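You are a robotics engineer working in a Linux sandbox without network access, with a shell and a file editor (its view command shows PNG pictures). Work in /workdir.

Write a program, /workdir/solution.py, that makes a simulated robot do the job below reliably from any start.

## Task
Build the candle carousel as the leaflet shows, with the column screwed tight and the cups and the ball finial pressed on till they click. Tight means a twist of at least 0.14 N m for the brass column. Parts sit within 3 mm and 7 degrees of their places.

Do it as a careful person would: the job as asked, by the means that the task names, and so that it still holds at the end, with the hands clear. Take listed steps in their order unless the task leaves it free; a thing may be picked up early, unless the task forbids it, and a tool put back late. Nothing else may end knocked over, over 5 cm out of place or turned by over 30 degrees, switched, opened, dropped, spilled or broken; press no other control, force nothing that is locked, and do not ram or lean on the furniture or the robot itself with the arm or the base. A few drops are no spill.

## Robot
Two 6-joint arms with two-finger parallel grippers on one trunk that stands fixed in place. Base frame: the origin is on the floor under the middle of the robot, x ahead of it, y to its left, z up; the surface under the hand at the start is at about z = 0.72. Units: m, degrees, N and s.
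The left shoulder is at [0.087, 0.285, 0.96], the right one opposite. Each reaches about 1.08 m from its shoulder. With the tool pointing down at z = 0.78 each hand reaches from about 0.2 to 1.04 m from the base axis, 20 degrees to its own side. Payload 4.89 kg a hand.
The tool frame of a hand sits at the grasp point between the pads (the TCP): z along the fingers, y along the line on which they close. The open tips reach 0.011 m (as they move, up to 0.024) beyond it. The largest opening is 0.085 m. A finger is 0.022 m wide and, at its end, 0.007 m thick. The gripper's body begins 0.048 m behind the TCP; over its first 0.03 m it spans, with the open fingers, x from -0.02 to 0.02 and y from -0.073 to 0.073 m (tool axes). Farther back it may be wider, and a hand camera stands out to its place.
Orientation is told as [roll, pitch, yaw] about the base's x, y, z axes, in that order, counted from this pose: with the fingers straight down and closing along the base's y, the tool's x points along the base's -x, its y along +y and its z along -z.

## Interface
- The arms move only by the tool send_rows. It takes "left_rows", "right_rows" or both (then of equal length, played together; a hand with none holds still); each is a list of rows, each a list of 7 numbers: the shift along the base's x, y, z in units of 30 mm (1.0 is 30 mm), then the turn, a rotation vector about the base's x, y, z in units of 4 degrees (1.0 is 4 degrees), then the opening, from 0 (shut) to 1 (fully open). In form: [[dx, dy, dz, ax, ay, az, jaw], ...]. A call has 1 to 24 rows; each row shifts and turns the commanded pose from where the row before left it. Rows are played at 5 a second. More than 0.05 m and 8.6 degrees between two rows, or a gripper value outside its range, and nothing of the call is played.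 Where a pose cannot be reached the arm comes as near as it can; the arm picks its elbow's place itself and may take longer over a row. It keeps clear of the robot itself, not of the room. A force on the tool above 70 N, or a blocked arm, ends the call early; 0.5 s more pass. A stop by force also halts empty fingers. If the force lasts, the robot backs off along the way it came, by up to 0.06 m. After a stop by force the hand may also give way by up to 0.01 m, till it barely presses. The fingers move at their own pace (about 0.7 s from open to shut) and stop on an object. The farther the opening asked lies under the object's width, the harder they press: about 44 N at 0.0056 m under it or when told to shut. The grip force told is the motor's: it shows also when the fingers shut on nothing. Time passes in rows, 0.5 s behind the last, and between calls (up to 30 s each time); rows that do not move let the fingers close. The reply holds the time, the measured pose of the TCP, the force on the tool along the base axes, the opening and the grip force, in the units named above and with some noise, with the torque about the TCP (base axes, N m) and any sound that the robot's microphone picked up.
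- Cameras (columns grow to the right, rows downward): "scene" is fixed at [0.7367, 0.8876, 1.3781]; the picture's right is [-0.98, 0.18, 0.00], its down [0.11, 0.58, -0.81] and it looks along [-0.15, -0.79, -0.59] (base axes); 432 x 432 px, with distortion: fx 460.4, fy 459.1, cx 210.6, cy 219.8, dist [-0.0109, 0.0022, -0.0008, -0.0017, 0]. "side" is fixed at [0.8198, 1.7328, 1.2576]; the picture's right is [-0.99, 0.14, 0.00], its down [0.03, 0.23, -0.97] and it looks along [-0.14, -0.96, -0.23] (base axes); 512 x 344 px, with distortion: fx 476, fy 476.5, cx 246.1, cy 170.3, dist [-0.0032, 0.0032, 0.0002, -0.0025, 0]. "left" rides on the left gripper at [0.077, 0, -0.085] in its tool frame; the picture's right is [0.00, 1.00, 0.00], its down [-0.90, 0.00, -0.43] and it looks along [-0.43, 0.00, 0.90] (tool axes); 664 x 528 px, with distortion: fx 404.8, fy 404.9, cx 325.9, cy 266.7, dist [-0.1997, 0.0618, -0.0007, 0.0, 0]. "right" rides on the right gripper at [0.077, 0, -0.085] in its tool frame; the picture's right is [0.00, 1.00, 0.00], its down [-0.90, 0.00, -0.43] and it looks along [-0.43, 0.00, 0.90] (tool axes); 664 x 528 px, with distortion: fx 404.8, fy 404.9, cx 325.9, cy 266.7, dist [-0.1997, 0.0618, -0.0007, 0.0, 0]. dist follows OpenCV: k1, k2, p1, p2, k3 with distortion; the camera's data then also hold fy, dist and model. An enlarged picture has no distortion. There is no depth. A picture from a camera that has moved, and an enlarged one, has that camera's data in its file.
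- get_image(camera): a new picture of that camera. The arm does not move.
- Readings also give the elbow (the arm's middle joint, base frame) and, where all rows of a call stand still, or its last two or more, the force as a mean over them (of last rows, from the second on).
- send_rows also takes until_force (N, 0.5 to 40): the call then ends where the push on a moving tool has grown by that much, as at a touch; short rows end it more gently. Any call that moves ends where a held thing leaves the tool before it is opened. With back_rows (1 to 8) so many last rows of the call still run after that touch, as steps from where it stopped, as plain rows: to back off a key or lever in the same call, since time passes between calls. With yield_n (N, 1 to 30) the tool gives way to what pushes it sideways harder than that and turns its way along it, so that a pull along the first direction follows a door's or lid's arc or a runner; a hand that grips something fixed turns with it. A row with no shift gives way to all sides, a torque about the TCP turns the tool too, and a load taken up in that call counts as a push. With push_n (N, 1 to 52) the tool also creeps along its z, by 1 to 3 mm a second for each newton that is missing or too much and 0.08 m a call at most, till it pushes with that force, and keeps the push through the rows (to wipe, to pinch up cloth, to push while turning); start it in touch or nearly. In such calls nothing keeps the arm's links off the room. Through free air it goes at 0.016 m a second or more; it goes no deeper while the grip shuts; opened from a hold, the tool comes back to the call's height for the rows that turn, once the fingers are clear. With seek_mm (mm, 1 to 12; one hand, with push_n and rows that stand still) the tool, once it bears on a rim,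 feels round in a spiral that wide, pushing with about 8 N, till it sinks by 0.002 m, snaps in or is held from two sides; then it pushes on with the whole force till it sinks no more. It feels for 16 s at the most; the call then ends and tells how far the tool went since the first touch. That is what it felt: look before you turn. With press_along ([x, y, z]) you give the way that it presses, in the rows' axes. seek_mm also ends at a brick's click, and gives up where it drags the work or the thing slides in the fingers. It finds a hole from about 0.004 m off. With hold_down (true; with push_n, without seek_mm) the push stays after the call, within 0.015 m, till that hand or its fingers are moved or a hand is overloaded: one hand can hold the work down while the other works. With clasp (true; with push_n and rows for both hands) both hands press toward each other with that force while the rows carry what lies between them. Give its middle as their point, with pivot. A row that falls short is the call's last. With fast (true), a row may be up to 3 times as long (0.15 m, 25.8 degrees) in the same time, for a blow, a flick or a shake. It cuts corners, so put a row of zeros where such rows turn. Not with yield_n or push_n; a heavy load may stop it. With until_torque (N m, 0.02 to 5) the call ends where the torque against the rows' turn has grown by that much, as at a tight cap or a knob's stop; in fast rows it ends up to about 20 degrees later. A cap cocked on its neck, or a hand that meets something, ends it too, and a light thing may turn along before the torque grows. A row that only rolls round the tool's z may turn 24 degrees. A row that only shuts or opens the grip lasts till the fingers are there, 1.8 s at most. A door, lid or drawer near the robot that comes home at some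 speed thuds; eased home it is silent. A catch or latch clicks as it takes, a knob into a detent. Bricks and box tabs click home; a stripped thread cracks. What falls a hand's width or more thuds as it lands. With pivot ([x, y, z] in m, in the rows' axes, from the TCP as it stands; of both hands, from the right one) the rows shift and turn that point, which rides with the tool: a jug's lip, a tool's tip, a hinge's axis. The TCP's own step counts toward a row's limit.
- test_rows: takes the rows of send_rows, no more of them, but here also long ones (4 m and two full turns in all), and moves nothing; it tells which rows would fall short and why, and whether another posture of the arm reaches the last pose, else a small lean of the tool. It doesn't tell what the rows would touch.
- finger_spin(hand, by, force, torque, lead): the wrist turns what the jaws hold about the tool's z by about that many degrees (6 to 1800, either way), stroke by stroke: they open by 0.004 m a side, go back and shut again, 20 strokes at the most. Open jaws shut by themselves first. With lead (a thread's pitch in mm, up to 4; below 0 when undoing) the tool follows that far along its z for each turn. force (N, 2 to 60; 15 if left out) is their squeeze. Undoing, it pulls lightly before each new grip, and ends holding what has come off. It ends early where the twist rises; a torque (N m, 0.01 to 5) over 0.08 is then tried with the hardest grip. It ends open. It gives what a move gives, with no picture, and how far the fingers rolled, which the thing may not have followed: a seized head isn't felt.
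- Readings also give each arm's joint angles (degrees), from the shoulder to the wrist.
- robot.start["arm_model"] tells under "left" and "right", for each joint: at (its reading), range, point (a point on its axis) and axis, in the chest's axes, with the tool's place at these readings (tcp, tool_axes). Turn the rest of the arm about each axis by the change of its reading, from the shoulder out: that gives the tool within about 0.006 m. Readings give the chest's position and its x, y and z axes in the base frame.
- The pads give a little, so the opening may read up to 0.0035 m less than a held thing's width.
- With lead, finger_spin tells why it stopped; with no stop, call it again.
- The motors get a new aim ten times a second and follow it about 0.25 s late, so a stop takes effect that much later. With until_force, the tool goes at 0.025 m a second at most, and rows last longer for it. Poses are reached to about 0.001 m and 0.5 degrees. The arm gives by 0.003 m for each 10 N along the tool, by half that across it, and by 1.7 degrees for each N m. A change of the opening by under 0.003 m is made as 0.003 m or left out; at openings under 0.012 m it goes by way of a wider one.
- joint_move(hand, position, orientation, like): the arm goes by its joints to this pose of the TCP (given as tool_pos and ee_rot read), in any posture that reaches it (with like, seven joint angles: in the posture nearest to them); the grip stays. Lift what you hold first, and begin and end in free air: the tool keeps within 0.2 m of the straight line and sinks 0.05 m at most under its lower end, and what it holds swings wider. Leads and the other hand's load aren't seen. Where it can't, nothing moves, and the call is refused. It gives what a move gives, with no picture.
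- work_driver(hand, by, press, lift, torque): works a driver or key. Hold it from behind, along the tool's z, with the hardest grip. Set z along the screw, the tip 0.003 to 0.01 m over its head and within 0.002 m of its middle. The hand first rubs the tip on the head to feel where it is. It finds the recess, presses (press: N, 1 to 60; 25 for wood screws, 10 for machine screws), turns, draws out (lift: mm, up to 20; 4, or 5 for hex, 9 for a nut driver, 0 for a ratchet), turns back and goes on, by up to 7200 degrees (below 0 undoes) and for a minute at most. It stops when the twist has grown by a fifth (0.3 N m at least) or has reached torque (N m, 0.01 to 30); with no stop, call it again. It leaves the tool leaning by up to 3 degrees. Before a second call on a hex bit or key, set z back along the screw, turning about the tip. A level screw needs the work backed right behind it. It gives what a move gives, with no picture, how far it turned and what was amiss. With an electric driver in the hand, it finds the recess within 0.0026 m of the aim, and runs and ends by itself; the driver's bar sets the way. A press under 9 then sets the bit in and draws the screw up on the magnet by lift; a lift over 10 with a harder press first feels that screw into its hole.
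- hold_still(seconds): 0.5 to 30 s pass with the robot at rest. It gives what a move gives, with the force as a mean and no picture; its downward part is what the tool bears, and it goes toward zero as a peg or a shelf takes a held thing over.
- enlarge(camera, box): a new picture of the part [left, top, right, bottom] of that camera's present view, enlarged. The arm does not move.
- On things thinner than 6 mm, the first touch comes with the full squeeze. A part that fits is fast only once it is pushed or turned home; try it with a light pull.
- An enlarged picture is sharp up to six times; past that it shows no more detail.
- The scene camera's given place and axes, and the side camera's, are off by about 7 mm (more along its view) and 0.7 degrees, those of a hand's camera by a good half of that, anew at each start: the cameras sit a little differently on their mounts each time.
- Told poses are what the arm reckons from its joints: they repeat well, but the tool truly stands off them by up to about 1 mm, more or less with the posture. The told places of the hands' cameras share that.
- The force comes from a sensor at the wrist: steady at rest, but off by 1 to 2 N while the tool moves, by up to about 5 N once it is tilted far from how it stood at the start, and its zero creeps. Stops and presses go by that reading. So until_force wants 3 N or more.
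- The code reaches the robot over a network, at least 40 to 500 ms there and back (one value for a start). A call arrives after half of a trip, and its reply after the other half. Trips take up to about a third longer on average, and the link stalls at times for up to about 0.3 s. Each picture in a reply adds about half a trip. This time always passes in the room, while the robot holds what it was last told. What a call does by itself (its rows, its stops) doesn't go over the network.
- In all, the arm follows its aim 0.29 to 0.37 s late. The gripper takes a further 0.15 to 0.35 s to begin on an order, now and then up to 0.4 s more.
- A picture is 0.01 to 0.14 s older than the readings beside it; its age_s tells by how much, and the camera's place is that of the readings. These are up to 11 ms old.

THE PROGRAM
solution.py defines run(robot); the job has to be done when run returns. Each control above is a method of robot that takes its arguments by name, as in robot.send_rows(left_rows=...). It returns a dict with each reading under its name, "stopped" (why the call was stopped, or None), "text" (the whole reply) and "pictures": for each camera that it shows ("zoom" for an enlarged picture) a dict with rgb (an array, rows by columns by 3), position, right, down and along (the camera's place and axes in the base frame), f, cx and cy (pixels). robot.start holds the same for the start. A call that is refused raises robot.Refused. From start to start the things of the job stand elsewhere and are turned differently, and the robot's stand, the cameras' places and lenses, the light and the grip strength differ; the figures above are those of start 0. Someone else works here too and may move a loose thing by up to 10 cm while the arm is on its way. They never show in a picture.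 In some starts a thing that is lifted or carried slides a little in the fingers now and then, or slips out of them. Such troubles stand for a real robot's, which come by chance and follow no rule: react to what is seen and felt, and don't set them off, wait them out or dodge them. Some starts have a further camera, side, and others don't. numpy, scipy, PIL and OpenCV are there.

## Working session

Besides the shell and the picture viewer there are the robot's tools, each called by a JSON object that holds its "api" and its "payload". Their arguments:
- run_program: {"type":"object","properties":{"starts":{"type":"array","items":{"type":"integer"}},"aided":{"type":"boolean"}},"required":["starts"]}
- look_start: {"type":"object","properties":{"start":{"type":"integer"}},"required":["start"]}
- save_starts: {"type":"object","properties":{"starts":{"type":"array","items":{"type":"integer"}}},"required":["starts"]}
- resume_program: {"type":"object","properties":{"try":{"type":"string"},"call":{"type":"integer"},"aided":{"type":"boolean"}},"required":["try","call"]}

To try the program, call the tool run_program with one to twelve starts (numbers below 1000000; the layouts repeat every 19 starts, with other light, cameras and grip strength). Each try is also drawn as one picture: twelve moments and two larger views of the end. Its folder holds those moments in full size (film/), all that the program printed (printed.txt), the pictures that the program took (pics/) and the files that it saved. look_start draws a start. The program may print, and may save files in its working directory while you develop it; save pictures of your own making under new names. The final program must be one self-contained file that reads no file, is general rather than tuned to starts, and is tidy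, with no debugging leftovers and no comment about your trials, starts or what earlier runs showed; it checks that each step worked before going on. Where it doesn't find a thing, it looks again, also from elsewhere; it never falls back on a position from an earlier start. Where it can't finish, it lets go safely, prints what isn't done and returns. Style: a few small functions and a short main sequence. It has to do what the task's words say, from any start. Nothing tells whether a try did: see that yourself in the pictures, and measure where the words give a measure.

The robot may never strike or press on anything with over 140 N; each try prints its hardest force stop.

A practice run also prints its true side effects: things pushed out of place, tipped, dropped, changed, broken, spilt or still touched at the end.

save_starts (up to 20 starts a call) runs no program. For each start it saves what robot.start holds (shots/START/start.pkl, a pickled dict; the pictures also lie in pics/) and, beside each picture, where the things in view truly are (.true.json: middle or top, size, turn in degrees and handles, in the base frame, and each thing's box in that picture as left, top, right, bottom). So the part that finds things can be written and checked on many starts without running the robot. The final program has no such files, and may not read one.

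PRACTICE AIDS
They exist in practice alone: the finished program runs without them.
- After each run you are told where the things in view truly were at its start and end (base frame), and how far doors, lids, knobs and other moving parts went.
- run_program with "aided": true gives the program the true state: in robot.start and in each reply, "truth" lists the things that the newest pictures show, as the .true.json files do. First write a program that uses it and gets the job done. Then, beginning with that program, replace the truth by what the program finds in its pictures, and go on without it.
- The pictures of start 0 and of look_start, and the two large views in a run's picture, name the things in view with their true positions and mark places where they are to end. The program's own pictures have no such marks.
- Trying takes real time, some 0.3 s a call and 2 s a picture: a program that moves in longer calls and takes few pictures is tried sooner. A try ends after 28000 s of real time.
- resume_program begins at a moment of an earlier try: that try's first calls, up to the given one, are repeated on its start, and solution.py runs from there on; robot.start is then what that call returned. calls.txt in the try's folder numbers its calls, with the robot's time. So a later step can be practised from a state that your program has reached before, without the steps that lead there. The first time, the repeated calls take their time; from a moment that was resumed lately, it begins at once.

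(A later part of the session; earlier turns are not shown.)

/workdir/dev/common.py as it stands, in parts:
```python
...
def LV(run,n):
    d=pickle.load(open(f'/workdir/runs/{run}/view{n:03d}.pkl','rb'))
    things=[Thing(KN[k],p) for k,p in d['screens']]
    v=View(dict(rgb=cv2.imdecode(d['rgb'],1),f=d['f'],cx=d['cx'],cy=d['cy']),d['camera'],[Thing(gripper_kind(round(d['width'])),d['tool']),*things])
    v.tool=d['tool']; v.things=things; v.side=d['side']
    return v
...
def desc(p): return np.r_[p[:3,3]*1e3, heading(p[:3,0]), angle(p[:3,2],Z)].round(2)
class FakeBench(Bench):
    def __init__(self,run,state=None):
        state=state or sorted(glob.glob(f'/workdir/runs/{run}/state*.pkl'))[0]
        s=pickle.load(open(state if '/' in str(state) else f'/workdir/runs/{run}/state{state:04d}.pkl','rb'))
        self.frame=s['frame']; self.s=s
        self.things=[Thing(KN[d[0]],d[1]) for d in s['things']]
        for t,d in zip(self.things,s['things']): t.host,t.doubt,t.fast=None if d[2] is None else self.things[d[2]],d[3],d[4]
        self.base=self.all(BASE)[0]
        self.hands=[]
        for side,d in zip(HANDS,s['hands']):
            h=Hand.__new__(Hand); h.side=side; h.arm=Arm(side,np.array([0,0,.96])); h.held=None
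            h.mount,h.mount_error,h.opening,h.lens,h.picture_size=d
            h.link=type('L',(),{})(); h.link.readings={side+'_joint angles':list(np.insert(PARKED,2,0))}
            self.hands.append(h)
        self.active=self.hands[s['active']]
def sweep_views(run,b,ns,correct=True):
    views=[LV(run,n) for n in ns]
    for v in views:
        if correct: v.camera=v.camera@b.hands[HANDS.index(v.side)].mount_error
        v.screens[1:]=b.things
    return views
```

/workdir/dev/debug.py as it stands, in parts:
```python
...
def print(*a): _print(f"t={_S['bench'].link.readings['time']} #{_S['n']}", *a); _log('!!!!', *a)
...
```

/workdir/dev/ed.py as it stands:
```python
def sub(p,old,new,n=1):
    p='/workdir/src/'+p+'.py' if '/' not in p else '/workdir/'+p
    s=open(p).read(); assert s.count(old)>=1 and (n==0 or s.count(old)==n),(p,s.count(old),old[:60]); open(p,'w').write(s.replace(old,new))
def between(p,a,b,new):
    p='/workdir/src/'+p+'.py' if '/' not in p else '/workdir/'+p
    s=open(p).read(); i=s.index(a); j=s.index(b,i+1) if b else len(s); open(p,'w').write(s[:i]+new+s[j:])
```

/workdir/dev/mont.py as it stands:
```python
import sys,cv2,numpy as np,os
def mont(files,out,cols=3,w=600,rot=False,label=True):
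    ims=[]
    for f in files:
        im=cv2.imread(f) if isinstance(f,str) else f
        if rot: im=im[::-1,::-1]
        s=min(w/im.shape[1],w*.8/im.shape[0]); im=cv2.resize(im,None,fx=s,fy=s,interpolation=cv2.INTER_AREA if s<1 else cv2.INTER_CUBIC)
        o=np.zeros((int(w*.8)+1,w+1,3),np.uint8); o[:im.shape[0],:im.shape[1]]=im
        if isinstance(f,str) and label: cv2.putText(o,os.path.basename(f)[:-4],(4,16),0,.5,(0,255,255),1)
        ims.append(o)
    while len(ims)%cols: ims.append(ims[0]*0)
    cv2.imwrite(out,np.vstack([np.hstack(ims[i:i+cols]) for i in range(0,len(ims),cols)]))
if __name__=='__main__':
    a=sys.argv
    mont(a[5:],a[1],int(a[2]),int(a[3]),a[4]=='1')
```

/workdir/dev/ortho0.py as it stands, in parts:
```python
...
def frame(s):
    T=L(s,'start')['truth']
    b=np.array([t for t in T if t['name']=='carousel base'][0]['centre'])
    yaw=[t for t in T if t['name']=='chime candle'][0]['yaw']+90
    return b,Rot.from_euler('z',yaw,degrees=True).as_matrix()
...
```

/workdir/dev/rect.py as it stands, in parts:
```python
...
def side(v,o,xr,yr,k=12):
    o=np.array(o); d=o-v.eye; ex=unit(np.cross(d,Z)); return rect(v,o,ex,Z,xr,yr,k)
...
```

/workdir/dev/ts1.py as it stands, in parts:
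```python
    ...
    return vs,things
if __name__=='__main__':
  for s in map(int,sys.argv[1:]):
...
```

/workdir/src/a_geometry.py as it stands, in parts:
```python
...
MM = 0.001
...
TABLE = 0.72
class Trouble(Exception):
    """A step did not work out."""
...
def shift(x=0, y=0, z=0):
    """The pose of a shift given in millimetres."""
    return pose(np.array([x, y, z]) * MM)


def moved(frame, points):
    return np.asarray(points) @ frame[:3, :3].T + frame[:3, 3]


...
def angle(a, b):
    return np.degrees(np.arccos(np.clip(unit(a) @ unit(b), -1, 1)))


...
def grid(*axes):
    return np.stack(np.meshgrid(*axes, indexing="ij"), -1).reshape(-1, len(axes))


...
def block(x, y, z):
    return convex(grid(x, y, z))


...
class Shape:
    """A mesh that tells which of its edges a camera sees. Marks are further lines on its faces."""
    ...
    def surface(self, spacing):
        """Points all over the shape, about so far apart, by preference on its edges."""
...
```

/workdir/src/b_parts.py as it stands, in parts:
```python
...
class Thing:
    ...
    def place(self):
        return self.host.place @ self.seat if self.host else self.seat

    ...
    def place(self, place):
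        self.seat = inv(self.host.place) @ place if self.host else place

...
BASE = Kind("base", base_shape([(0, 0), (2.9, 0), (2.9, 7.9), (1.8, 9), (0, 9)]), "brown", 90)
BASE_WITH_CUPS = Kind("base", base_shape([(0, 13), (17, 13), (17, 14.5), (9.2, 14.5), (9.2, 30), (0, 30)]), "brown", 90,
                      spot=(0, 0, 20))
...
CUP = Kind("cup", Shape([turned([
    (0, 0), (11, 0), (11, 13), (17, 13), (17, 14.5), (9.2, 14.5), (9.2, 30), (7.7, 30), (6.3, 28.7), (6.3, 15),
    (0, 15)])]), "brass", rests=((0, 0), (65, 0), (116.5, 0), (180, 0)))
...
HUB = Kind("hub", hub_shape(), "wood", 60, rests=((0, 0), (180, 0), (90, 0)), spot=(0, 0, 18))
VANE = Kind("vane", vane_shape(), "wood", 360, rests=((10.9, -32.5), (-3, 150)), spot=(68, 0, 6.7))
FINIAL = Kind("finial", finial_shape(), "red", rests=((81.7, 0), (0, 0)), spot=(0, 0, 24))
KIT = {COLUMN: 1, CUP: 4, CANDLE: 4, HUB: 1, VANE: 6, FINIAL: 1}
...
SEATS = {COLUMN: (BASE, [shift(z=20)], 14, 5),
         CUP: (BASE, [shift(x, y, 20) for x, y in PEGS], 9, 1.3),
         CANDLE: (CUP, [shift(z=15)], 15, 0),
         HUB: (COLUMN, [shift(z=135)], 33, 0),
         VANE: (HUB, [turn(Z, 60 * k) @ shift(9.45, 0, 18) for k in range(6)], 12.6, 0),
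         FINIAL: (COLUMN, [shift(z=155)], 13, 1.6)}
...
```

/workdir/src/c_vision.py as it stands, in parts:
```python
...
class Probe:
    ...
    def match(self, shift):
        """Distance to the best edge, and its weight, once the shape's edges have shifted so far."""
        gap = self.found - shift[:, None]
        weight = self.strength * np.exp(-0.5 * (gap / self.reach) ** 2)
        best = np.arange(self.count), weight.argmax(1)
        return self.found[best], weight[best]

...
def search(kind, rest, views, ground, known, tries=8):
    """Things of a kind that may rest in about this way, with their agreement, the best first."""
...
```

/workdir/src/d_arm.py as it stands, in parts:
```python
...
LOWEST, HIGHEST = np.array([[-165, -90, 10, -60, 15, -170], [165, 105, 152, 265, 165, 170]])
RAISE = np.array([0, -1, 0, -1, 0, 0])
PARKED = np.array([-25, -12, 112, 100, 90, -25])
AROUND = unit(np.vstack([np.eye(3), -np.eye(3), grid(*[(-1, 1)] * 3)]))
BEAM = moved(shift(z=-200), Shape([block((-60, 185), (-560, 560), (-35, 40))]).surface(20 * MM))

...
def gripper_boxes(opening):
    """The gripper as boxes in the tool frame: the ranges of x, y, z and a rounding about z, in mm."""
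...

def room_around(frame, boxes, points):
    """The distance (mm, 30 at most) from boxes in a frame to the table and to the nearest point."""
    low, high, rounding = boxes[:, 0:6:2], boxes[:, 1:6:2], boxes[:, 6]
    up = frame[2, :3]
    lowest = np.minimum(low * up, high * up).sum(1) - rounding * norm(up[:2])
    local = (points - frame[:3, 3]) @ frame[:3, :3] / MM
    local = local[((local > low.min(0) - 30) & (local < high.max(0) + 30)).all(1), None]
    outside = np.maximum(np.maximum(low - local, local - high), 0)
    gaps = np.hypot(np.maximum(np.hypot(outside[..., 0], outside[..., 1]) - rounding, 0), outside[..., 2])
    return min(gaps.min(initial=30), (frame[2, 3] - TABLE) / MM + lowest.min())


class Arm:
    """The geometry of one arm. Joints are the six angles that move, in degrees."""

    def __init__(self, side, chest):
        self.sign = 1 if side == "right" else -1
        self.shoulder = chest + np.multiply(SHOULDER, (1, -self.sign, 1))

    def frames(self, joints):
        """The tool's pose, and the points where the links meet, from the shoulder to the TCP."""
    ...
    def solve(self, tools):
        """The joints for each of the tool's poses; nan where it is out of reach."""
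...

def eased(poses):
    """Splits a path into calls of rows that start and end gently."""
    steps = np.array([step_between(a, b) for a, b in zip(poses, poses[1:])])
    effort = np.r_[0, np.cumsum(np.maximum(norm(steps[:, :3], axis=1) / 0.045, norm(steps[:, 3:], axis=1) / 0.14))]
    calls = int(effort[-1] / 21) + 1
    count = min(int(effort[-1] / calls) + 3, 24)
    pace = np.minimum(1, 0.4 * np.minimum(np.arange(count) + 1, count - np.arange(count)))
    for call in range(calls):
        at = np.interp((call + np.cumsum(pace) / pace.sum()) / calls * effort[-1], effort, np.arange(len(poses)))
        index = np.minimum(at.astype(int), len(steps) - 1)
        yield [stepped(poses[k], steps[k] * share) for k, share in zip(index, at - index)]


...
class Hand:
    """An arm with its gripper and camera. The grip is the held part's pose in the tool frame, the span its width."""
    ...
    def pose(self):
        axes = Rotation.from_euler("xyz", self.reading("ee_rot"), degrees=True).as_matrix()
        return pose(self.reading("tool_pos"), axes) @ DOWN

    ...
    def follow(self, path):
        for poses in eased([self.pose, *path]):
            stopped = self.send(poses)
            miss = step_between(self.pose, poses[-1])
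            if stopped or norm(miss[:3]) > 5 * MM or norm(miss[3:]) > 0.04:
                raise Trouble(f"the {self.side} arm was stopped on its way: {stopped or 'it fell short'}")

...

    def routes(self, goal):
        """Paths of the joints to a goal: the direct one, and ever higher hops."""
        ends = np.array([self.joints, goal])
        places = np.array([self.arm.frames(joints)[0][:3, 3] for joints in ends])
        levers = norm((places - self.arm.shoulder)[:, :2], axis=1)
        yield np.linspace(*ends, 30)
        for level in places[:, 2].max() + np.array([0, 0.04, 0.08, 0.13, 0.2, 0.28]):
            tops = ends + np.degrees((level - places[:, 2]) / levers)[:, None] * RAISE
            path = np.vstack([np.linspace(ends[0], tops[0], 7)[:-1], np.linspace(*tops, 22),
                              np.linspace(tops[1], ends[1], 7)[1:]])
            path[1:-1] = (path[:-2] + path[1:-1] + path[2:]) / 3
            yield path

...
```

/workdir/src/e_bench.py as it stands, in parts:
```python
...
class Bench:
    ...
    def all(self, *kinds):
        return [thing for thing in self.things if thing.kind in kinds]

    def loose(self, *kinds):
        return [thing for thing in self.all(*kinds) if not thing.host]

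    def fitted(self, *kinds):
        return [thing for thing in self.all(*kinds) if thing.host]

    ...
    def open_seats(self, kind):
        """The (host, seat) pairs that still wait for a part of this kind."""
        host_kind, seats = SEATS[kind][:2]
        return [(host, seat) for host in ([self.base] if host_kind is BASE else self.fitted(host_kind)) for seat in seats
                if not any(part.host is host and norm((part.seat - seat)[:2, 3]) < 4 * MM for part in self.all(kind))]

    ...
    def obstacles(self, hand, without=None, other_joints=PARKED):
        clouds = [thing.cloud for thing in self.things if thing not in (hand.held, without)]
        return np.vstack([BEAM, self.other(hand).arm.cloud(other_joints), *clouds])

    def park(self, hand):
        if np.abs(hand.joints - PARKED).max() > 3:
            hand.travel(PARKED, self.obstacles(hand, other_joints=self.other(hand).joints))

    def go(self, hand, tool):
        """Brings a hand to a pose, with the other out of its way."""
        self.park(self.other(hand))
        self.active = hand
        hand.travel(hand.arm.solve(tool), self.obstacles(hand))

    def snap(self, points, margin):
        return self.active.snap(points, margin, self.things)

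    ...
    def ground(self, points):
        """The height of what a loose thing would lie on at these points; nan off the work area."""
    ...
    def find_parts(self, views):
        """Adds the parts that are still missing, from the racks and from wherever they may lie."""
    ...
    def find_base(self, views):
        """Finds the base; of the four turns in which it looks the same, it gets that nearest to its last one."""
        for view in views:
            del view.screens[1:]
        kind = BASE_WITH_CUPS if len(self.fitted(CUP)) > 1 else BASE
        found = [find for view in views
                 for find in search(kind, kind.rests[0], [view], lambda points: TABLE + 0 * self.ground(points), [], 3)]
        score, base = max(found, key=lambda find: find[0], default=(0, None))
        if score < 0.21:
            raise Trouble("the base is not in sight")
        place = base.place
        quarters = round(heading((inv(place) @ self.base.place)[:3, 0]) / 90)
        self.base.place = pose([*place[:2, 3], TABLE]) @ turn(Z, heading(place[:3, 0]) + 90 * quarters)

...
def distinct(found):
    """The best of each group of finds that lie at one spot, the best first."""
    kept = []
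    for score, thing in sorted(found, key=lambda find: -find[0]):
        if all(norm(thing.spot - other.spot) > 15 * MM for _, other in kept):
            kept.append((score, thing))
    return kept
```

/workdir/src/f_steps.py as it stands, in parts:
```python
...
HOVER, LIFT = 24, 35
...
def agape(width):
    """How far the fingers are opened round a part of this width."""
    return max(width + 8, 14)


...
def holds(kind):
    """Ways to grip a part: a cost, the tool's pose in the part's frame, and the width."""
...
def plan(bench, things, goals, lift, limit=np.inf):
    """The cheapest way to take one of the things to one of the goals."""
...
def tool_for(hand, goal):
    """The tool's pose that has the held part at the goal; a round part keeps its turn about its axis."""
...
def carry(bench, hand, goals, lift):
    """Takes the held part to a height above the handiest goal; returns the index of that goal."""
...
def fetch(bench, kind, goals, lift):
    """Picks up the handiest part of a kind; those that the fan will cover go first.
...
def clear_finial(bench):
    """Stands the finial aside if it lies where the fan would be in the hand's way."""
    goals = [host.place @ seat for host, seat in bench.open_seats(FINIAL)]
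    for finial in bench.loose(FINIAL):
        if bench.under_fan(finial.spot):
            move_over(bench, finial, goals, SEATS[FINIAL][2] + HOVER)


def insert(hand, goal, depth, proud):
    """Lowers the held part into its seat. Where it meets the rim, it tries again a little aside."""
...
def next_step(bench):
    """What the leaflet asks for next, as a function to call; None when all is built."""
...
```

```bash
cd /workdir && cat >> dev/common.py <<'E'
def surveys(run):
    """(first view number of the sweep, state call before it) for every survey in a run's log."""
    import re
    out=[]; last=None; call=None
    L=open(f'/workdir/runs/{run}/log.txt').read().split('\n'); trouble=False
    for l in L:
        m=re.match(r'== .* call (\d+)',l)
        if m and os.path.exists(f'/workdir/runs/{run}/state{int(m[1]):04d}.pkl'): call=int(m[1])
        if l.startswith('!!!! Trouble'): trouble=True
        m=re.match(r'   v(\d+) (base|hub)',l)
        if m and trouble and call: out.append((int(m[1])-5,call)); trouble=False
    return out
E
cat > /tmp/a.py <<'E'
exec(open('/workdir/dev/common.py').read())
for R in sys.argv[1:]:
  for n,call in surveys(R)[:5]:
    b=FakeBench(R,call); vs=[LV(R,k) for k in range(n,n+5)]
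    for v in vs: del v.screens[1:]
    kind=BASE_WITH_CUPS if len(b.fitted(CUP))>1 else BASE
    g=lambda p:TABLE+0*b.ground(p)
    out=[]
    for f in (search(kind,kind.rests[0],vs,g,[],6),[x for v in vs for x in search(kind,kind.rests[0],[v],g,[],3)]):
        true=[(s,t) for s,t in f if norm(t.place[:2,3]-b.base.place[:2,3])<.012]; s,t=max(true,key=lambda x:x[0],default=(0,b.base))
        out.append('%.2f/%.2f err %s'%(s,max([s for s,t in f if norm(t.place[:2,3]-b.base.place[:2,3])>.012],default=0),((desc(t.place)-desc(b.base.place)+45)%90-45)[:4].round(1)))
    print(R,n,len(b.fitted(*KIT)),*out)
E
(OMP_NUM_THREADS=1 python /tmp/a.py 018_start2 018_start19 > /tmp/o1 &  OMP_NUM_THREADS=1 python /tmp/a.py 018_start23 018_start24 > /tmp/o2; wait; cat /tmp/o1 /tmp/o2)
```

```text
018_start2 18 1 0.49/0.00 err [ 1.   0.5 -0.1  6.4] 0.51/0.20 err [0.3 0.7 0.  6.1]
018_start2 89 16 0.40/0.13 err [ 0.2  0.  -0.1  0.4] 0.51/0.13 err [-0.1  0.2 -0.   0.6]
018_start2 96 16 0.38/0.17 err [ 0.1  2.2  0.1 -0. ] 0.49/0.17 err [-1.3  1.4 -0.  -0.4]
018_start2 103 16 0.41/0.00 err [ 0.5  1.2 -0.   0.3] 0.42/0.17 err [ 1.7  0.9 -0.   0.1]
018_start2 110 16 0.37/0.00 err [ 0.9  1.3 -0.1 -0.1] 0.42/0.17 err [ 0.4  1.5  0.  -0.3]
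018_start19 20 0 0.24/0.00 err [-1.6  3.3  4.8 -0.4] 0.43/0.11 err [-2.2 -2.9  4.8 -0.1]
018_start19 56 7 0.45/0.11 err [-2.  -0.4  0.  -0.5] 0.63/0.35 err [-1.2  0.6 -0.1 -0.3]
018_start19 97 15 0.38/0.14 err [ 1.2 -0.1  0.1 -0.4] 0.53/0.17 err [ 1.3  0.  -0.  -0.5]
018_start19 104 15 0.44/0.00 err [ 1.3 -0.4  0.2 -0.2] 0.52/0.20 err [ 1.3  0.3  0.  -0.2]
018_start19 111 15 0.35/0.00 err [0.8 0.1 0.1 0. ] 0.48/0.16 err [ 1.1 -0.1  0.  -0.1]
018_start23 23 2 0.47/0.00 err [ 0.2 -0.8  0.   0.1] 0.51/0.21 err [ 0.1 -0.9  0.   0.1]
018_start23 57 8 0.52/0.00 err [-1.6  0.1 -0.1 -0.1] 0.58/0.14 err [-2.1 -0.4 -0.  -0.2]
018_start23 83 12 0.45/0.15 err [-0.8  1.2  0.1  0. ] 0.46/0.20 err [-1.3  0.8 -0.  -0.1]
018_start23 98 14 0.44/0.16 err [-0.3 -0.5  0.1 -0. ] 0.49/0.17 err [-0.1 -0.5  0.   0. ]
018_start23 109 15 0.35/0.10 err [-0.6 -1.  -0.  -0.1] 0.46/0.17 err [-0.8 -0.9  0.   0.1]
018_start24 18 1 0.50/0.00 err [ 0.2  0.3 -0.1  4.8] 0.54/0.20 err [-0.3  0.6  0.   4.8]
018_start24 36 3 0.42/0.00 err [-1.  -0.   0.   0.3] 0.47/0.17 err [-1.3  0.4  0.   0.3]
018_start24 48 4 0.45/0.13 err [-0.1  1.  -0.   0.1] 0.46/0.27 err [-0.4  1.2  0.   0.3]
018_start24 55 4 0.47/0.11 err [-1.   0.1  0.   0.2] 0.49/0.20 err [-1.3  0.5  0.   0.2]
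018_start24 62 4 0.46/0.11 err [-0.5  0.1 -0.   0.2] 0.49/0.26 err [-1.   0.6  0.   0.2]
```

```bash
cd /workdir && python - <<'E'
import pickle,glob
print({tuple(pickle.load(open(f,'rb'))['chest position']) for f in glob.glob('shots/*/start.pkl')})
E
cat > /tmp/e.py <<'E'
from ed import *
sub('e_bench','score < 0.21:','score < 0.2:')
sub('d_arm','BEAM = moved(shift(z=-200), Shape([block((-60, 185), (-560, 560), (-35, 40))]).surface(20 * MM))','BEAM = Shape([block((-60, 185), (-560, 560), (725, 800))]).surface(20 * MM)')
between('d_arm','def room_around','class Arm','''def gaps(boxes, points):
    """The distance of each point from the nearest of the boxes, all in mm."""
    outside = np.maximum(np.maximum(boxes[:, 0:6:2] - points[:, None], points[:, None] - boxes[:, 1:6:2]), 0)
    return np.hypot(np.maximum(np.hypot(outside[..., 0], outside[..., 1]) - boxes[:, 6], 0), outside[..., 2]).min(1)


def room_around(frame, boxes, points):
    """The distance (mm, 30 at most) from boxes in a frame to the table and to the nearest point."""
    low, high, up = boxes[:, 0:6:2], boxes[:, 1:6:2], frame[2, :3]
    lowest = np.minimum(low * up, high * up).sum(1) - boxes[:, 6] * norm(up[:2])
    local = (points - frame[:3, 3]) @ frame[:3, :3] / MM
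    local = local[((local > low.min(0) - 70) & (local < high.max(0) + 30)).all(1)]
    return min(gaps(boxes, local).min(initial=30), (frame[2, 3] - TABLE) / MM + lowest.min())


@cache
def gripper_skin(opening):
    """Points just outside the gripper, in the tool frame."""
    points = grid(range(-64, 112, 8), range(-96, 97, 8), range(-200, 33, 8))
    return points[np.abs(gaps(gripper_boxes(opening), points) - 4.5) < 4] * MM


def skyline(points):
    """A function that tells how high the points reach at and close round any places."""
    heights = np.full((600, 600), TABLE + 20 * MM, np.float32)

    def cells(places):
        return tuple(np.moveaxis((places[..., :2] / (4 * MM) + (100, 300)).astype(int).clip(0, 599), -1, 0))

    np.maximum.at(heights, cells(points), points[:, 2])
    heights = cv2.dilate(heights, cv2.getStructuringElement(cv2.MORPH_ELLIPSE, (5, 5)))
    return lambda places: heights[cells(places)]


''')
sub('d_arm','(local > low.min(0) - 70)','(local > low.min(0) - 30)')
sub('d_arm','''def eased(poses):
    """Splits a path into calls of rows that start and end gently."""''','''def eased(poses, stride):
    """Splits a path into calls of rows, a stride long at most, that start and end gently."""''')
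sub('d_arm','axis=1) / 0.045,','axis=1) / stride,')
sub('d_arm','eased([self.pose, *path]):','eased([self.pose, *path], 0.02 if self.held else 0.045):')
between('d_arm','    def routes(self','    def snap','''    def hops(self, goal):
        """Paths of the joints to a goal: the direct one, and ever higher ones."""
        ends = np.array([self.joints, goal])
        places = np.array([self.arm.frames(joints)[0][:3, 3] for joints in ends])
        levers = norm((places - self.arm.shoulder)[:, :2], axis=1)
        yield np.linspace(*ends, 30)
        for level in places[:, 2].max() + np.array([0, 0.04, 0.08, 0.13, 0.2, 0.28]):
            tops = ends + np.degrees((level - places[:, 2]) / levers)[:, None] * RAISE
            path = np.vstack([np.linspace(ends[0], tops[0], 7)[:-1], np.linspace(*tops, 22),
                              np.linspace(tops[1], ends[1], 7)[1:]])
            path[1:-1] = (path[:-2] + path[1:-1] + path[2:]) / 3
            yield path

    def low_roads(self, goal, points, bench_frame):
        """Paths of the joints that go round what is tall, and keep the load low and away from the table's edge."""
        load, share = moved(self.grip, self.held.kind.cloud), np.linspace(0, 1, 41)
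        body, heights, roads = np.vstack([gripper_skin(round(self.width)), load]), skyline(points), []
        for timing in (1, 0.4, 2.5):
            tools = np.array([self.arm.frames(self.joints + (goal - self.joints) * part)[0] for part in share ** timing])
            start, end = tools[[0, -1]]
            for bow in grid(*[np.arange(-2, 3) * 0.07] * 2, [0]):
                tools[:, :3, 3] = np.linspace(start, end, 41)[:, :3, 3] + np.outer(4 * share * (1 - share), bow)
                spots = body @ tools[:, :3, :3].transpose(0, 2, 1) + tools[:, None, :3, 3]
                needed = tools[:, 2, 3] + (heights(spots) - spots[..., 2]).max(1) + 12 * MM
                needed[[0, -1]] = np.maximum(needed[[0, -1]], (start[2, 3], end[2, 3]))
                tools[:, 2, 3] = (needed - 0.015 * (np.abs(np.arange(41)[:, None] - np.arange(41)) - 1).clip(0)).max(1)
                road = np.array([*np.linspace(start, tools[0], 4), *tools[1:-1], *np.linspace(tools[-1], end, 4)])
                way = moved(inv(bench_frame), (road @ self.grip)[:, :3, 3])
                risk = 0.03 + way[1:, 2] + 3 * (np.abs(way[1:, 0]) - 0.09).clip(0)
                roads.append((risk @ norm(np.diff(way, axis=0), axis=1), road))
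        paths = (self.arm.solve(road) for _, road in sorted(roads, key=lambda road: road[0]))
        return [path for path in paths if np.abs(np.diff(path, axis=0)).max() < 45][:5]

    def travel(self, paths, points):
        """Goes by the first of these paths of the joints that keeps well clear of the points."""
        opening, wish = (self.width, 9) if self.held else (max(self.width, self.opening), 22)
        best = np.inf, None
        for rank, path in enumerate(paths):
            if 3 * rank >= best[0] or not ((path > LOWEST - 5) & (path < HIGHEST + 5)).all():
                continue
            room = np.array([self.room(joints, points, opening, self.held) for joints in path])
            cost = 3 * rank + (np.maximum(wish - room, 0) ** 2).sum() / 10
            if cost < best[0] and room[2:].min() > min(3, room[0] - 1, room[-1] - 1):
                best = cost, path
        if best[1] is None:
            raise Trouble(f"the {self.side} arm has no free way")
        self.follow([self.arm.frames(joints)[0] for joints in best[1][1:]])

''')
sub('e_bench','hand.travel(PARKED, self','hand.travel(hand.hops(PARKED), self')
sub('e_bench','''        hand.travel(hand.arm.solve(tool), self.obstacles(hand))''','''        goal, points = hand.arm.solve(tool), self.obstacles(hand)
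        hand.travel([*(hand.low_roads(goal, points, self.frame) if hand.held else ()), *hand.hops(goal)], points)''')
E
PYTHONPATH=dev python /tmp/e.py
cat > dev/tp.py <<'E'
exec(open('/workdir/dev/common.py').read())
import time
OUT=[]; PATHS=[]
def setj(h,j,width=None):
    h.link.readings[h.side+'_joint angles']=list(np.insert(j,2,0))
    if width is not None: h.link.readings[h.side+'_width']=width*MM
Hand.pose=property(lambda h:h.arm.frames(h.joints)[0])
def _follow(h,path):
    if h.held and len(path)>1:
        w=np.array([(p@h.grip)[:3,3] for p in path]); PATHS.append((h.held.kind.name,w))
        if os.environ.get('ROADS'): OUT[-1]+=f" ({len(path)} top{(w[:,2].max()-max(w[0,2],w[-1,2]))*1e3:.0f} len{norm(np.diff(w,axis=0),axis=1).sum()/norm(w[0]-w[-1]):.1f})"
    j=h.arm.solve(path[-1]); assert np.isfinite(j).all(); setj(h,j)
    if h.held: h.held.place=h.pose@h.grip
Hand.follow=_follow
def pick_up(b,way):
    p=way.thing; tilt=angle(p.place[:3,2],Z); lean=angle(way.hold[:3,1],way.approach[:3,1]); tt=angle((p.place@way.approach)[:3,2],-Z)
    OUT.append(f"{p.kind.name[:3]}{'' if tilt<5 else '/%d'%tilt}:{way.hand.side[0]}{way.cost:.0f}"+(f" t{tt:.0f}h{angle(way.hold[:3,2],-Z):.0f}l{lean:.0f}" if tilt>5 else '')+(' BLADE' if p.kind is VANE and way.width>5 else ''))
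    h=way.hand; h.opening=agape(way.width); setj(h,h.joints,h.opening)
    b.go(h,p.place@way.approach@shift(z=-60))
    setj(h,h.arm.solve(shift(z=LIFT)@p.place@way.approach),way.width)
    h.held,h.grip,h.span=p,inv(way.hold),way.width; p.place=h.pose@h.grip
def _leave(h,place):
    setj(h,h.arm.solve(tool_for(h,place)@shift(z=-60)),agape(h.span)); h.held=None
def put_down(b,hand,places):
    p=hand.held; place=places[carry(b,hand,places,LIFT)]; _leave(hand,place); p.place=place; OUT[-1]+=' >'
def simulate(b,label):
    """Plans the whole job offline."""
    OUT.clear(); PATHS.clear()
    for h in b.hands: setj(h,PARKED,85)
    while True:
        step=next_step(b)
        if not step: break
        if step.func is make_fast:
            p=step.args[1]; p.fast=True; p.seat=p.seat@shift(z=-SEATS[p.kind][3]); continue
        kind=step.args[1]; seats=b.open_seats(kind); goals=[h.place@s for h,s in seats]; lift=SEATS[kind][2]+HOVER
        t=time.process_time()
        try:
            if kind is HUB: clear_finial(b)
            fetch(b,kind,goals,lift)
            h=b.active; p=h.held; k=carry(b,h,goals,lift)
        except Trouble as e: OUT.append(f'TROUBLE {e}'); break
        _leave(h,goals[k]); p.host,p.seat=seats[k]; p.seat=p.seat@shift(z=SEATS[kind][3])
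        if time.process_time()-t>9: OUT[-1]+=f' [{time.process_time()-t:.0f}s]'
    print(label,'; '.join(OUT),flush=True)
if __name__=='__main__':
    for run in sys.argv[1:]:
        b=FakeBench(run)
        if os.environ.get('FRESH'):
            b.things=[t for t in b.things if t.kind not in KIT]; n=b.s['views']-10; b.find_parts(sweep_views(run,b,range(n,n+5)))
        simulate(b,run)
E
export OMP_NUM_THREADS=1; (ROADS=1 python dev/tp.py 018_start23 018_start24 > /tmp/o1 2>&1 & ROADS=1 python dev/tp.py 018_start2 018_start25 > /tmp/o2 2>&1; wait; cat /tmp/o1 /tmp/o2)
```

```text
{(0.0, 0.0, 0.9601), (0.0, 0.0001, 0.9599), (0.0, 0.0001, 0.96), (-0.0, 0.0001, 0.9601), (-0.0, -0.0001, 0.9599), (-0.0001, -0.0001, 0.9598), (-0.0001, -0.0, 0.96), (-0.0001, -0.0001, 0.9599), (0.0, 0.0002, 0.9601), (-0.0, -0.0, 0.9598), (0.0, -0.0001, 0.9601), (-0.0001, -0.0001, 0.96), (-0.0, 0.0, 0.96)}
018_start23 col:l7 (46 top0 len1.1); cup:l12 (46 top27 len1.4); cup:l13 (46 top58 len1.4); cup:l13 (46 top58 len1.3); cup:l15 (46 top58 len1.3); can:l9 (46 top0 len1.3); can:l9 (46 top0 len1.2); can:l12 (46 top14 len1.3); can:l14 (46 top0 len1.1); fin/79:l93 t40h40l0 (46 top0 len1.1) >; hub:l38 (46 top0 len1.2) [13s]; van/31:l51 t22h0l10 (46 top0 len1.2); van:l38 (46 top3 len1.4); van:l38 (46 top0 len1.2); van/34:l64 t32h10l0 (33 top29 len1.4); van/38:l65 t25h10l10 (46 top14 len1.2); TROUBLE there is no room to put the vane down
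018_start24 col:l7 (46 top0 len1.1); cup:l12 (46 top27 len1.3); cup:l16 (46 top53 len1.6); cup:l21 (46 top29 len1.2); cup/64:l52 t35h30l0 (46 top17 len1.4); can:l16 (46 top11 len1.5); can:l21 (46 top0 len1.2); can:l23 (46 top7 len1.2); can:l35 (46 top0 len1.1); hub/9:l20 t1h10l0 (46 top0 len1.2); van:l36 (46 top0 len1.4); van:l39 (46 top0 len1.3); van:l42 (46 top3 len1.2); van:l44 (46 top1 len1.3); van/34:l60 t25h0l10 (33 top33 len1.4); van/33:r96 t6h0l30 (33 top34 len1.4); fin/81:l84 t15h80l0 (46 top163 len1.3) >; fin/81:l100 t42h40l0 (46 top0 len1.3) [142s]
018_start2 col:l6 (46 top0 len1.1); cup:l12 (46 top58 len1.6); cup:l12 (46 top58 len1.5); cup:l13 (46 top58 len1.6); cup:l15 (46 top58 len1.3); can:l7 (46 top0 len1.4); can:l7 (46 top0 len1.5); can:l10 (46 top0 len1.2); can:l10 (46 top47 len1.4); fin/81:l80 t15h80l0 (46 top1 len1.1) >; hub:l18 (46 top0 len1.2) [23s]; van:l40 (33 top0 len1.3); van/30:l55 t21h0l10 (46 top0 len1.2); van:l43 (46 top3 len1.2); van:l44 (33 top33 len1.4); van:l42 (33 top32 len1.5); van/37:l83 t21h0l20 (33 top166 len2.2); fin/81:l103 t42h40l0 (46 top0 len1.2)
018_start25 col:l6 (46 top0 len1.1); cup:l12 (46 top27 len1.3); cup:l12 (46 top58 len1.3); cup:l13 (46 top58 len1.3); cup:l14 (46 top58 len1.3); can:l9 (46 top0 len1.2); can:l11 (46 top20 len1.3); can:l13 (46 top41 len1.4); can:l20 (46 top0 len1.1); fin/81:l102 t42h40l0 (46 top24 len1.2) >; hub/10:l15 t5h10l0 (46 top0 len1.3) [9s]; van:l37 (46 top0 len1.5); van:l39 (46 top0 len1.3); van:l43 (46 top3 len1.3); van:l44 (33 top33 len1.5); van:l42 (46 top3 len1.3); van:r57 (33 top34 len1.5); fin:l28 (46 top0 len1.2)
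```

```bash
cd /workdir && grep -n "stock\|^       \|!!!!" runs/018_start23/log.txt | grep -v "vane \[\|cup \[" | head -42 | cut -c1-150; grep -n "^       vane" runs/018_start23/log.txt | tail -8;  cat > /tmp/a.py <<'E'
exec(open('/workdir/dev/common.py').read())
print(surveys('018_start23'))
mont([LV('018_start23',n).rgb[...,::-1] for n in (24,25,26,83,84,85,86,98,99,100,101,102)],'v/a.jpg',4,400)
E
python /tmp/a.py
```

```text
27:stock: missing {} base [680.08 130.98 719.96] fitted 0 cpu 43
28:       candle [861.93 155.75 770.99] tilt 0 0.3
29:       candle [901.48 195.26 770.99] tilt 0 0.3
30:       candle [941.39 234.77 770.99] tilt 0 0.3
31:       candle [980.6  274.31 770.99] tilt 0 0.3
34:       column [871.2  375.93 746.02] tilt 0 0.3
39:       hub [1010.03  415.67  738.  ] tilt 0 0.3
44:       finial [741.23 295.02 738.7 ] tilt 80 2
92:!!!! heard {'heard': 'thud'}
93:!!!! Trouble: the left arm was stopped on its way: stopped in row 6 (left hand): the held thing left the tool; the commanded pose is now the measur
133:stock: missing {} base [679.54 130.44 720.  ] fitted 2 cpu 105
134:       candle [861.86 155.65 771.  ] tilt 0 0.3
135:       candle [941.34 234.41 770.99] tilt 0 0.3
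136:       candle [980.7  273.88 770.99] tilt 0 0.3
142:       candle [882.14 151.66 734.  ] tilt 90 0.3
143:       hub [1009.49  414.89  737.99] tilt 0 0.3
148:       finial [741.35 294.72 738.99] tilt 79 2
224:!!!! Trouble: there is no way to grip the candle.
266:stock: missing {} base [679.36 130.27 720.  ] fitted 8 cpu 212
267:       candle [902.14 194.71 770.99] tilt 0 0.3
270:       hub [1008.91  414.21  737.96] tilt 0 0.3
275:       finial [741.04 294.93 738.37] tilt 79 2
327:!!!! Trouble: the left arm was stopped on its way: stopped in row 5 (left hand): the held thing left the tool; the commanded pose is now the measu
387:stock: missing {'vane': 1} base [680.52 131.2  720.  ] fitted 12 cpu 312
391:       finial [857.76 356.85 751.99] tilt 0 0.3
392:!!!! missing {'vane': 1}
414:!!!! Trouble: there is no way to grip the vane.
467:stock: missing {'vane': 1} base [679.98 131.73 720.  ] fitted 14 cpu 404
469:       finial [857.81 357.17 751.99] tilt 0 0.3
470:!!!! missing {'vane': 1}
482:!!!! Trouble: no loose vane is in sight.
532:stock: missing {} base [680.02 131.21 720.  ] fitted 15 cpu 474
534:       finial [857.74 356.78 752.  ] tilt 0 0.3
536:!!!! Trouble: there is no way to grip the vane.
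590:stock: missing {'vane': 1} base [680.27 130.9  720.  ] fitted 15 cpu 551
591:       finial [857.8  356.68 751.99] tilt 0 0.3
592:!!!! missing {'vane': 1}
594:!!!! Trouble: no loose vane is in sight.
654:stock: missing {'vane': 1} base [679.94 131.04 720.  ] fitted 15 cpu 621
655:       finial [857.94 357.13 752.  ] tilt 0 0.3
656:!!!! missing {'vane': 1}
658:!!!! Trouble: no loose vane is in sight.
272:       vane [604.99 -67.59 732.56] tilt 31 2
273:       vane [ 345.13 -101.04  726.35] tilt 34 0.3
274:       vane [ 439.12 -210.62  730.75] tilt 38 2
388:       vane [ 345.29 -100.58  726.35] tilt 34 0.3
389:       vane [606.39 -67.06 731.58] tilt 149 2
390:       vane [ 440.09 -210.82  728.42] tilt 37 2
468:       vane [605.34 -67.36 732.37] tilt 31 2
533:       vane [952.07 164.77 729.25] tilt 150 0.3
[(23, 112), (57, 247), (83, 336), (98, 391), (109, 426), (116, 442), (123, 460), (130, 478), (137, 496), (144, 512)]
```

View /workdir/v/a.jpg

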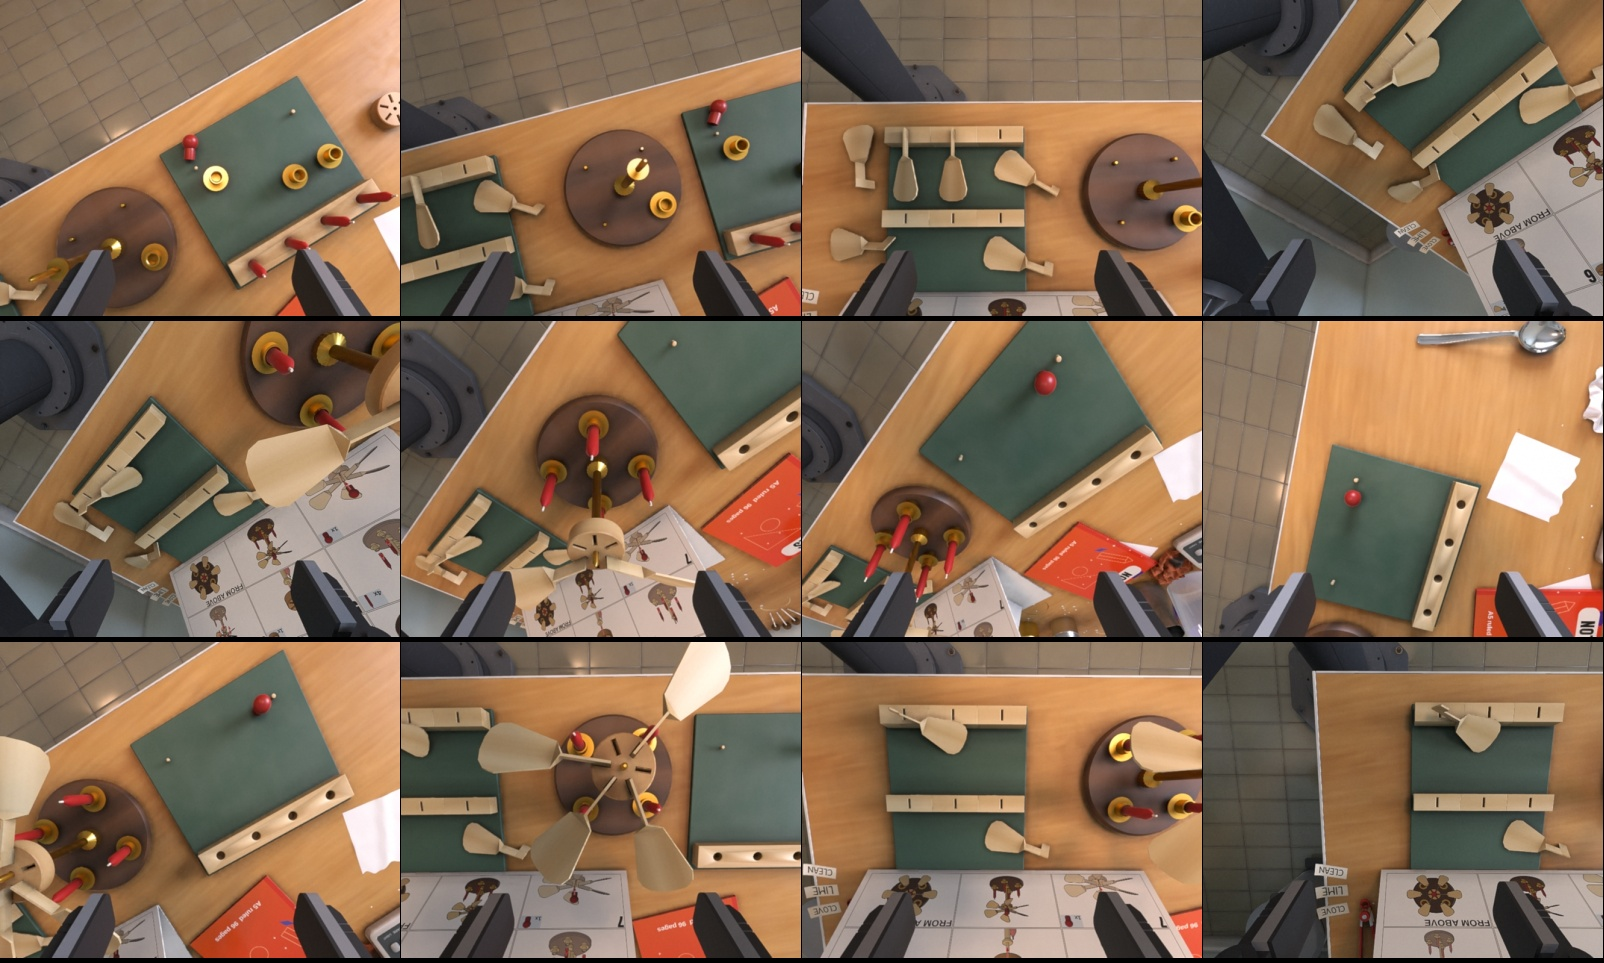

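```bash
cd /workdir && cat > /tmp/a.py <<'E'
exec(open('/workdir/dev/common.py').read())
import time
R='018_start23'; ims=[]
for n,call in surveys(R)[2:8]:
    b=FakeBench(R,call); vs=[LV(R,k) for k in range(n,n+5)]
    b.things=[t for t in b.things if not (t.kind is VANE and not t.host)]
    for v in vs: v.screens[1:]=b.things
    print(n,len(b.fitted(VANE)))
    for up in (0,12,24):
      for rank,rest in enumerate(VANE.rests):
        t=time.process_time()
        f=distinct(search(VANE,shift(z=up)@rest,vs,b.ground,b.all(*KIT),8))
        print('  ',up,rank,*['%.2f%s'%(s,np.r_[th.spot*1e3,angle(th.place[:3,2],Z)].round().astype(int)) for s,th in f[:4]],'%.0fs'%(time.process_time()-t))
E
OMP_NUM_THREADS=1 python /tmp/a.py
```

```text
83 2
   0 0 0.63[ 345 -101  726   34] 0.51[ 440 -211  728   37] 0.28[ 453 -312  726   34] 0.27[ 474 -331  726   34] 17s
   0 1 0.59[606 -67 732 149] 0.30[ 549 -319  729  150] 0.28[ 456 -310  729  150] 0.27[ 493 -337  729  150] 16s
   12 0 0.51[ 345 -100  727   34] 0.51[ 440 -210  729   37] 0.30[ 453 -299  738   34] 0.21[584 -14 746  34] 16s
   12 1 0.43[ 345 -100  726  146] 0.29[ 447 -302  741  150] 0.28[ 494 -325  741  150] 0.25[ 560 -325  741  150] 16s
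   24 0 0.27[ 449 -290  750   34] 0.25[ 469 -310  750   34] 0.23[356 -87 741  37] 0.19[ 560 -319  750   34] 15s
   24 1 0.22[ 490 -311  753  150] 0.22[ 456 -286  753  150] 0.18[586  -1 761 150] 0.17[351 -88 753 150] 13s
98 4
   0 0 0.61[605 -67 732  31] 0.35[445 -23 734  34] 0.33[ 488 -349  726   34] 0.31[ 451 -320  726   34] 16s
   0 1 0.54[605 -67 732 149] 0.34[447 -20 737 160] 0.29[ 463 -355  729  150] 0.26[ 495 -343  729  150] 17s
   12 0 0.61[605 -67 733  31] 0.43[450 -23 747  19] 0.33[ 490 -338  738   34] 0.28[ 445 -319  738   34] 17s
   12 1 0.54[605 -67 732 148] 0.27[449 -22 749 150] 0.27[ 464 -307  741  150] 0.24[ 491 -340  741  150] 14s
   24 0 0.26[ 444 -314  750   34] 0.25[ 481 -317  750   34] 0.24[603 -66 743  37] 0.21[454 -25 758  34] 14s
   24 1 0.27[603 -65 748 140] 0.26[454 -25 761 150] 0.26[ 457 -308  753  150] 0.15[592 -72 761 150] 15s
109 5
   0 0 0.38[954 159 726  34] 0.35[445 -23 734  34] 0.29[875 536 726  34] 0.27[721 383 726  34] 17s
   0 1 0.43[951 162 729 150] 0.36[448 -22 737 150] 0.26[1061  260  729  150] 0.25[1061  487  729  150] 17s
   12 0 0.41[450 -23 747  20] 0.27[826 480 738  34] 0.26[726 380 738  34] 0.26[1060  481  738   34] 18s
   12 1 0.48[944 162 741 150] 0.36[988 274 748 148] 0.29[448 -23 743 161] 0.24[1056  481  741  150] 17s
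   24 0 0.43[941 164 752  29] 0.40[450 -23 747  21] 0.30[870 517 750  34] 0.28[855 503 750  34] 17s
   24 1 0.45[939 163 755 153] 0.26[454 -22 761 150] 0.25[1048  262  753  150] 0.25[730 375 753 150] 17s
116 5
   0 0 0.33[1237  311  726   34] 0.33[ 484 -351  726   34] 0.29[ 404 -303  726   34] 0.28[1172  421  726   34] 15s
   0 1 0.28[1178  415  729  150] 0.27[1223  309  728  136] 0.26[1203  286  729  150] 0.26[ 453 -315  729  150] 15s
   12 0 0.30[1222  312  737   35] 0.28[1158  417  738   34] 0.27[ 476 -355  738   34] 0.27[1204  312  738   31] 14s
   12 1 0.36[1207  315  741  150] 0.28[ 455 -316  741  150] 0.26[878  19 747 149] 0.22[1185  288  741  150] 13s
   24 0 0.32[1199  319  750   34] 0.30[ 483 -334  750   34] 0.27[ 471 -347  750   34] 0.27[1143  412  750   34] 13s
   24 1 0.28[ 451 -311  753  150] 0.26[876  27 753 150] 0.25[1175  288  753  150] 0.24[1147  410  753  150] 14s
123 5
   0 0 0.33[581 -34 730  31] 0.29[ 453 -312  726   34] 0.26[ 478 -335  726   34] 0.23[983 277 737  35] 16s
   0 1 0.30[983 279 739 146] 0.27[ 459 -319  729  150] 0.27[ 518 -361  729  150] 0.26[447 -21 737 150] 16s
   12 0 0.34[ 446 -300  738   34] 0.31[ 492 -322  738   34] 0.20[585 -13 746  34] 0.11[ 557 -337  738   34] 15s
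   12 1 0.29[ 494 -325  741  150] 0.25[ 455 -298  741  150] 0.24[ 512 -341  741  150] 0.21[985 293 749 150] 15s
   24 0 0.29[ 449 -290  750   34] 0.29[778  38 750  34] 0.27[ 487 -311  750   34] 0.26[ 563 -327  750   34] 15s
   24 1 0.28[777  36 751 145] 0.24[ 451 -291  753  150] 0.22[ 514 -329  753  150] 0.22[ 490 -310  753  150] 14s
130 5
   0 0 0.36[446 -22 734  34] 0.35[ 449 -322  726   34] 0.30[ 472 -342  726   34] 0.27[ 491 -346  726   34] 16s
   0 1 0.36[447 -20 736 161] 0.33[ 460 -357  729  150] 0.28[ 464 -317  729  150] 17s
   12 0 0.44[450 -22 746  20] 0.34[ 490 -338  738   34] 0.25[ 480 -324  738   34] 0.24[ 459 -306  738   34] 18s
   12 1 0.28[ 447 -337  741  150] 0.28[449 -22 749 150] 0.28[ 466 -308  741  150] 0.26[ 490 -337  741  150] 17s
   24 0 0.34[ 448 -312  750   34] 0.27[ 485 -336  750   34] 0.25[ 480 -320  750   34] 0.22[453 -21 758  34] 15s
   24 1 0.29[ 494 -330  753  150] 0.28[ 462 -320  753  150] 0.27[454 -21 761 150] 0.23[ 468 -299  753  150] 14s
```

```bash
cd /workdir && cat > /tmp/a.py <<'E'
exec(open('/workdir/dev/common.py').read())
import cProfile,pstats,time
print({k.name:len(holds(k)) for k in KIT})
b=FakeBench('018_start2',sorted(glob.glob('runs/018_start2/state*.pkl'))[-1])
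goals=[h.place@s for h,s in b.open_seats(FINIAL)]
print(len(b.obstacles(b.hands[0])),{t.kind.name:len(t.kind.cloud) for t in b.things})
cProfile.run("w=plan(b,b.loose(FINIAL),goals,37)",'/tmp/p'); print(w.cost); pstats.Stats('/tmp/p').sort_stats('cumtime').print_stats(14)
E
OMP_NUM_THREADS=1 python /tmp/a.py | cut -c1-150
```

```text
{'column': 427, 'cup': 162, 'candle': 252, 'hub': 146, 'vane': 85, 'finial': 210}
27117 {'base': 5143, 'column': 682, 'candle': 396, 'vane': 610, 'cup': 570, 'hub': 856, 'parts tray': 2997, 'vane tray': 3255, 'leaflet': 3438, 'finia
inf
Sun Jan  3 14:28:13 2027    /tmp/p

         262595 function calls (262529 primitive calls) in 1.003 seconds

   Ordered by: cumulative time
   List reduced from 164 to 14 due to restriction <14>

   ncalls  tottime  percall  cumtime  percall filename:lineno(function)
        1    0.000    0.000    1.003    1.003 {built-in method builtins.exec}
        1    0.000    0.000    1.003    1.003 <string>:1(<module>)
        1    0.005    0.005    1.003    1.003 /workdir/src/f_steps.py:70(plan)
      420    0.018    0.000    0.985    0.002 /workdir/src/f_steps.py:50(easiest)
      160    0.002    0.000    0.747    0.005 /workdir/src/d_arm.py:250(room)
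     1648    0.122    0.000    0.603    0.000 /workdir/src/d_arm.py:49(room_around)
     1648    0.353    0.000    0.390    0.000 /workdir/src/d_arm.py:43(gaps)
      160    0.139    0.001    0.181    0.001 /workdir/src/d_arm.py:121(room)
    17868    0.125    0.000    0.125    0.000 {method 'reduce' of 'numpy.ufunc' objects}
      420    0.040    0.000    0.092    0.000 /workdir/src/d_arm.py:96(solve)
     2068    0.001    0.000    0.063    0.000 {method 'all' of 'numpy.ndarray' objects}
      322    0.012    0.000    0.056    0.000 /workdir/src/d_arm.py:84(frames)
     6912    0.003    0.000    0.051    0.000 {method 'min' of 'numpy.ndarray' objects}
```

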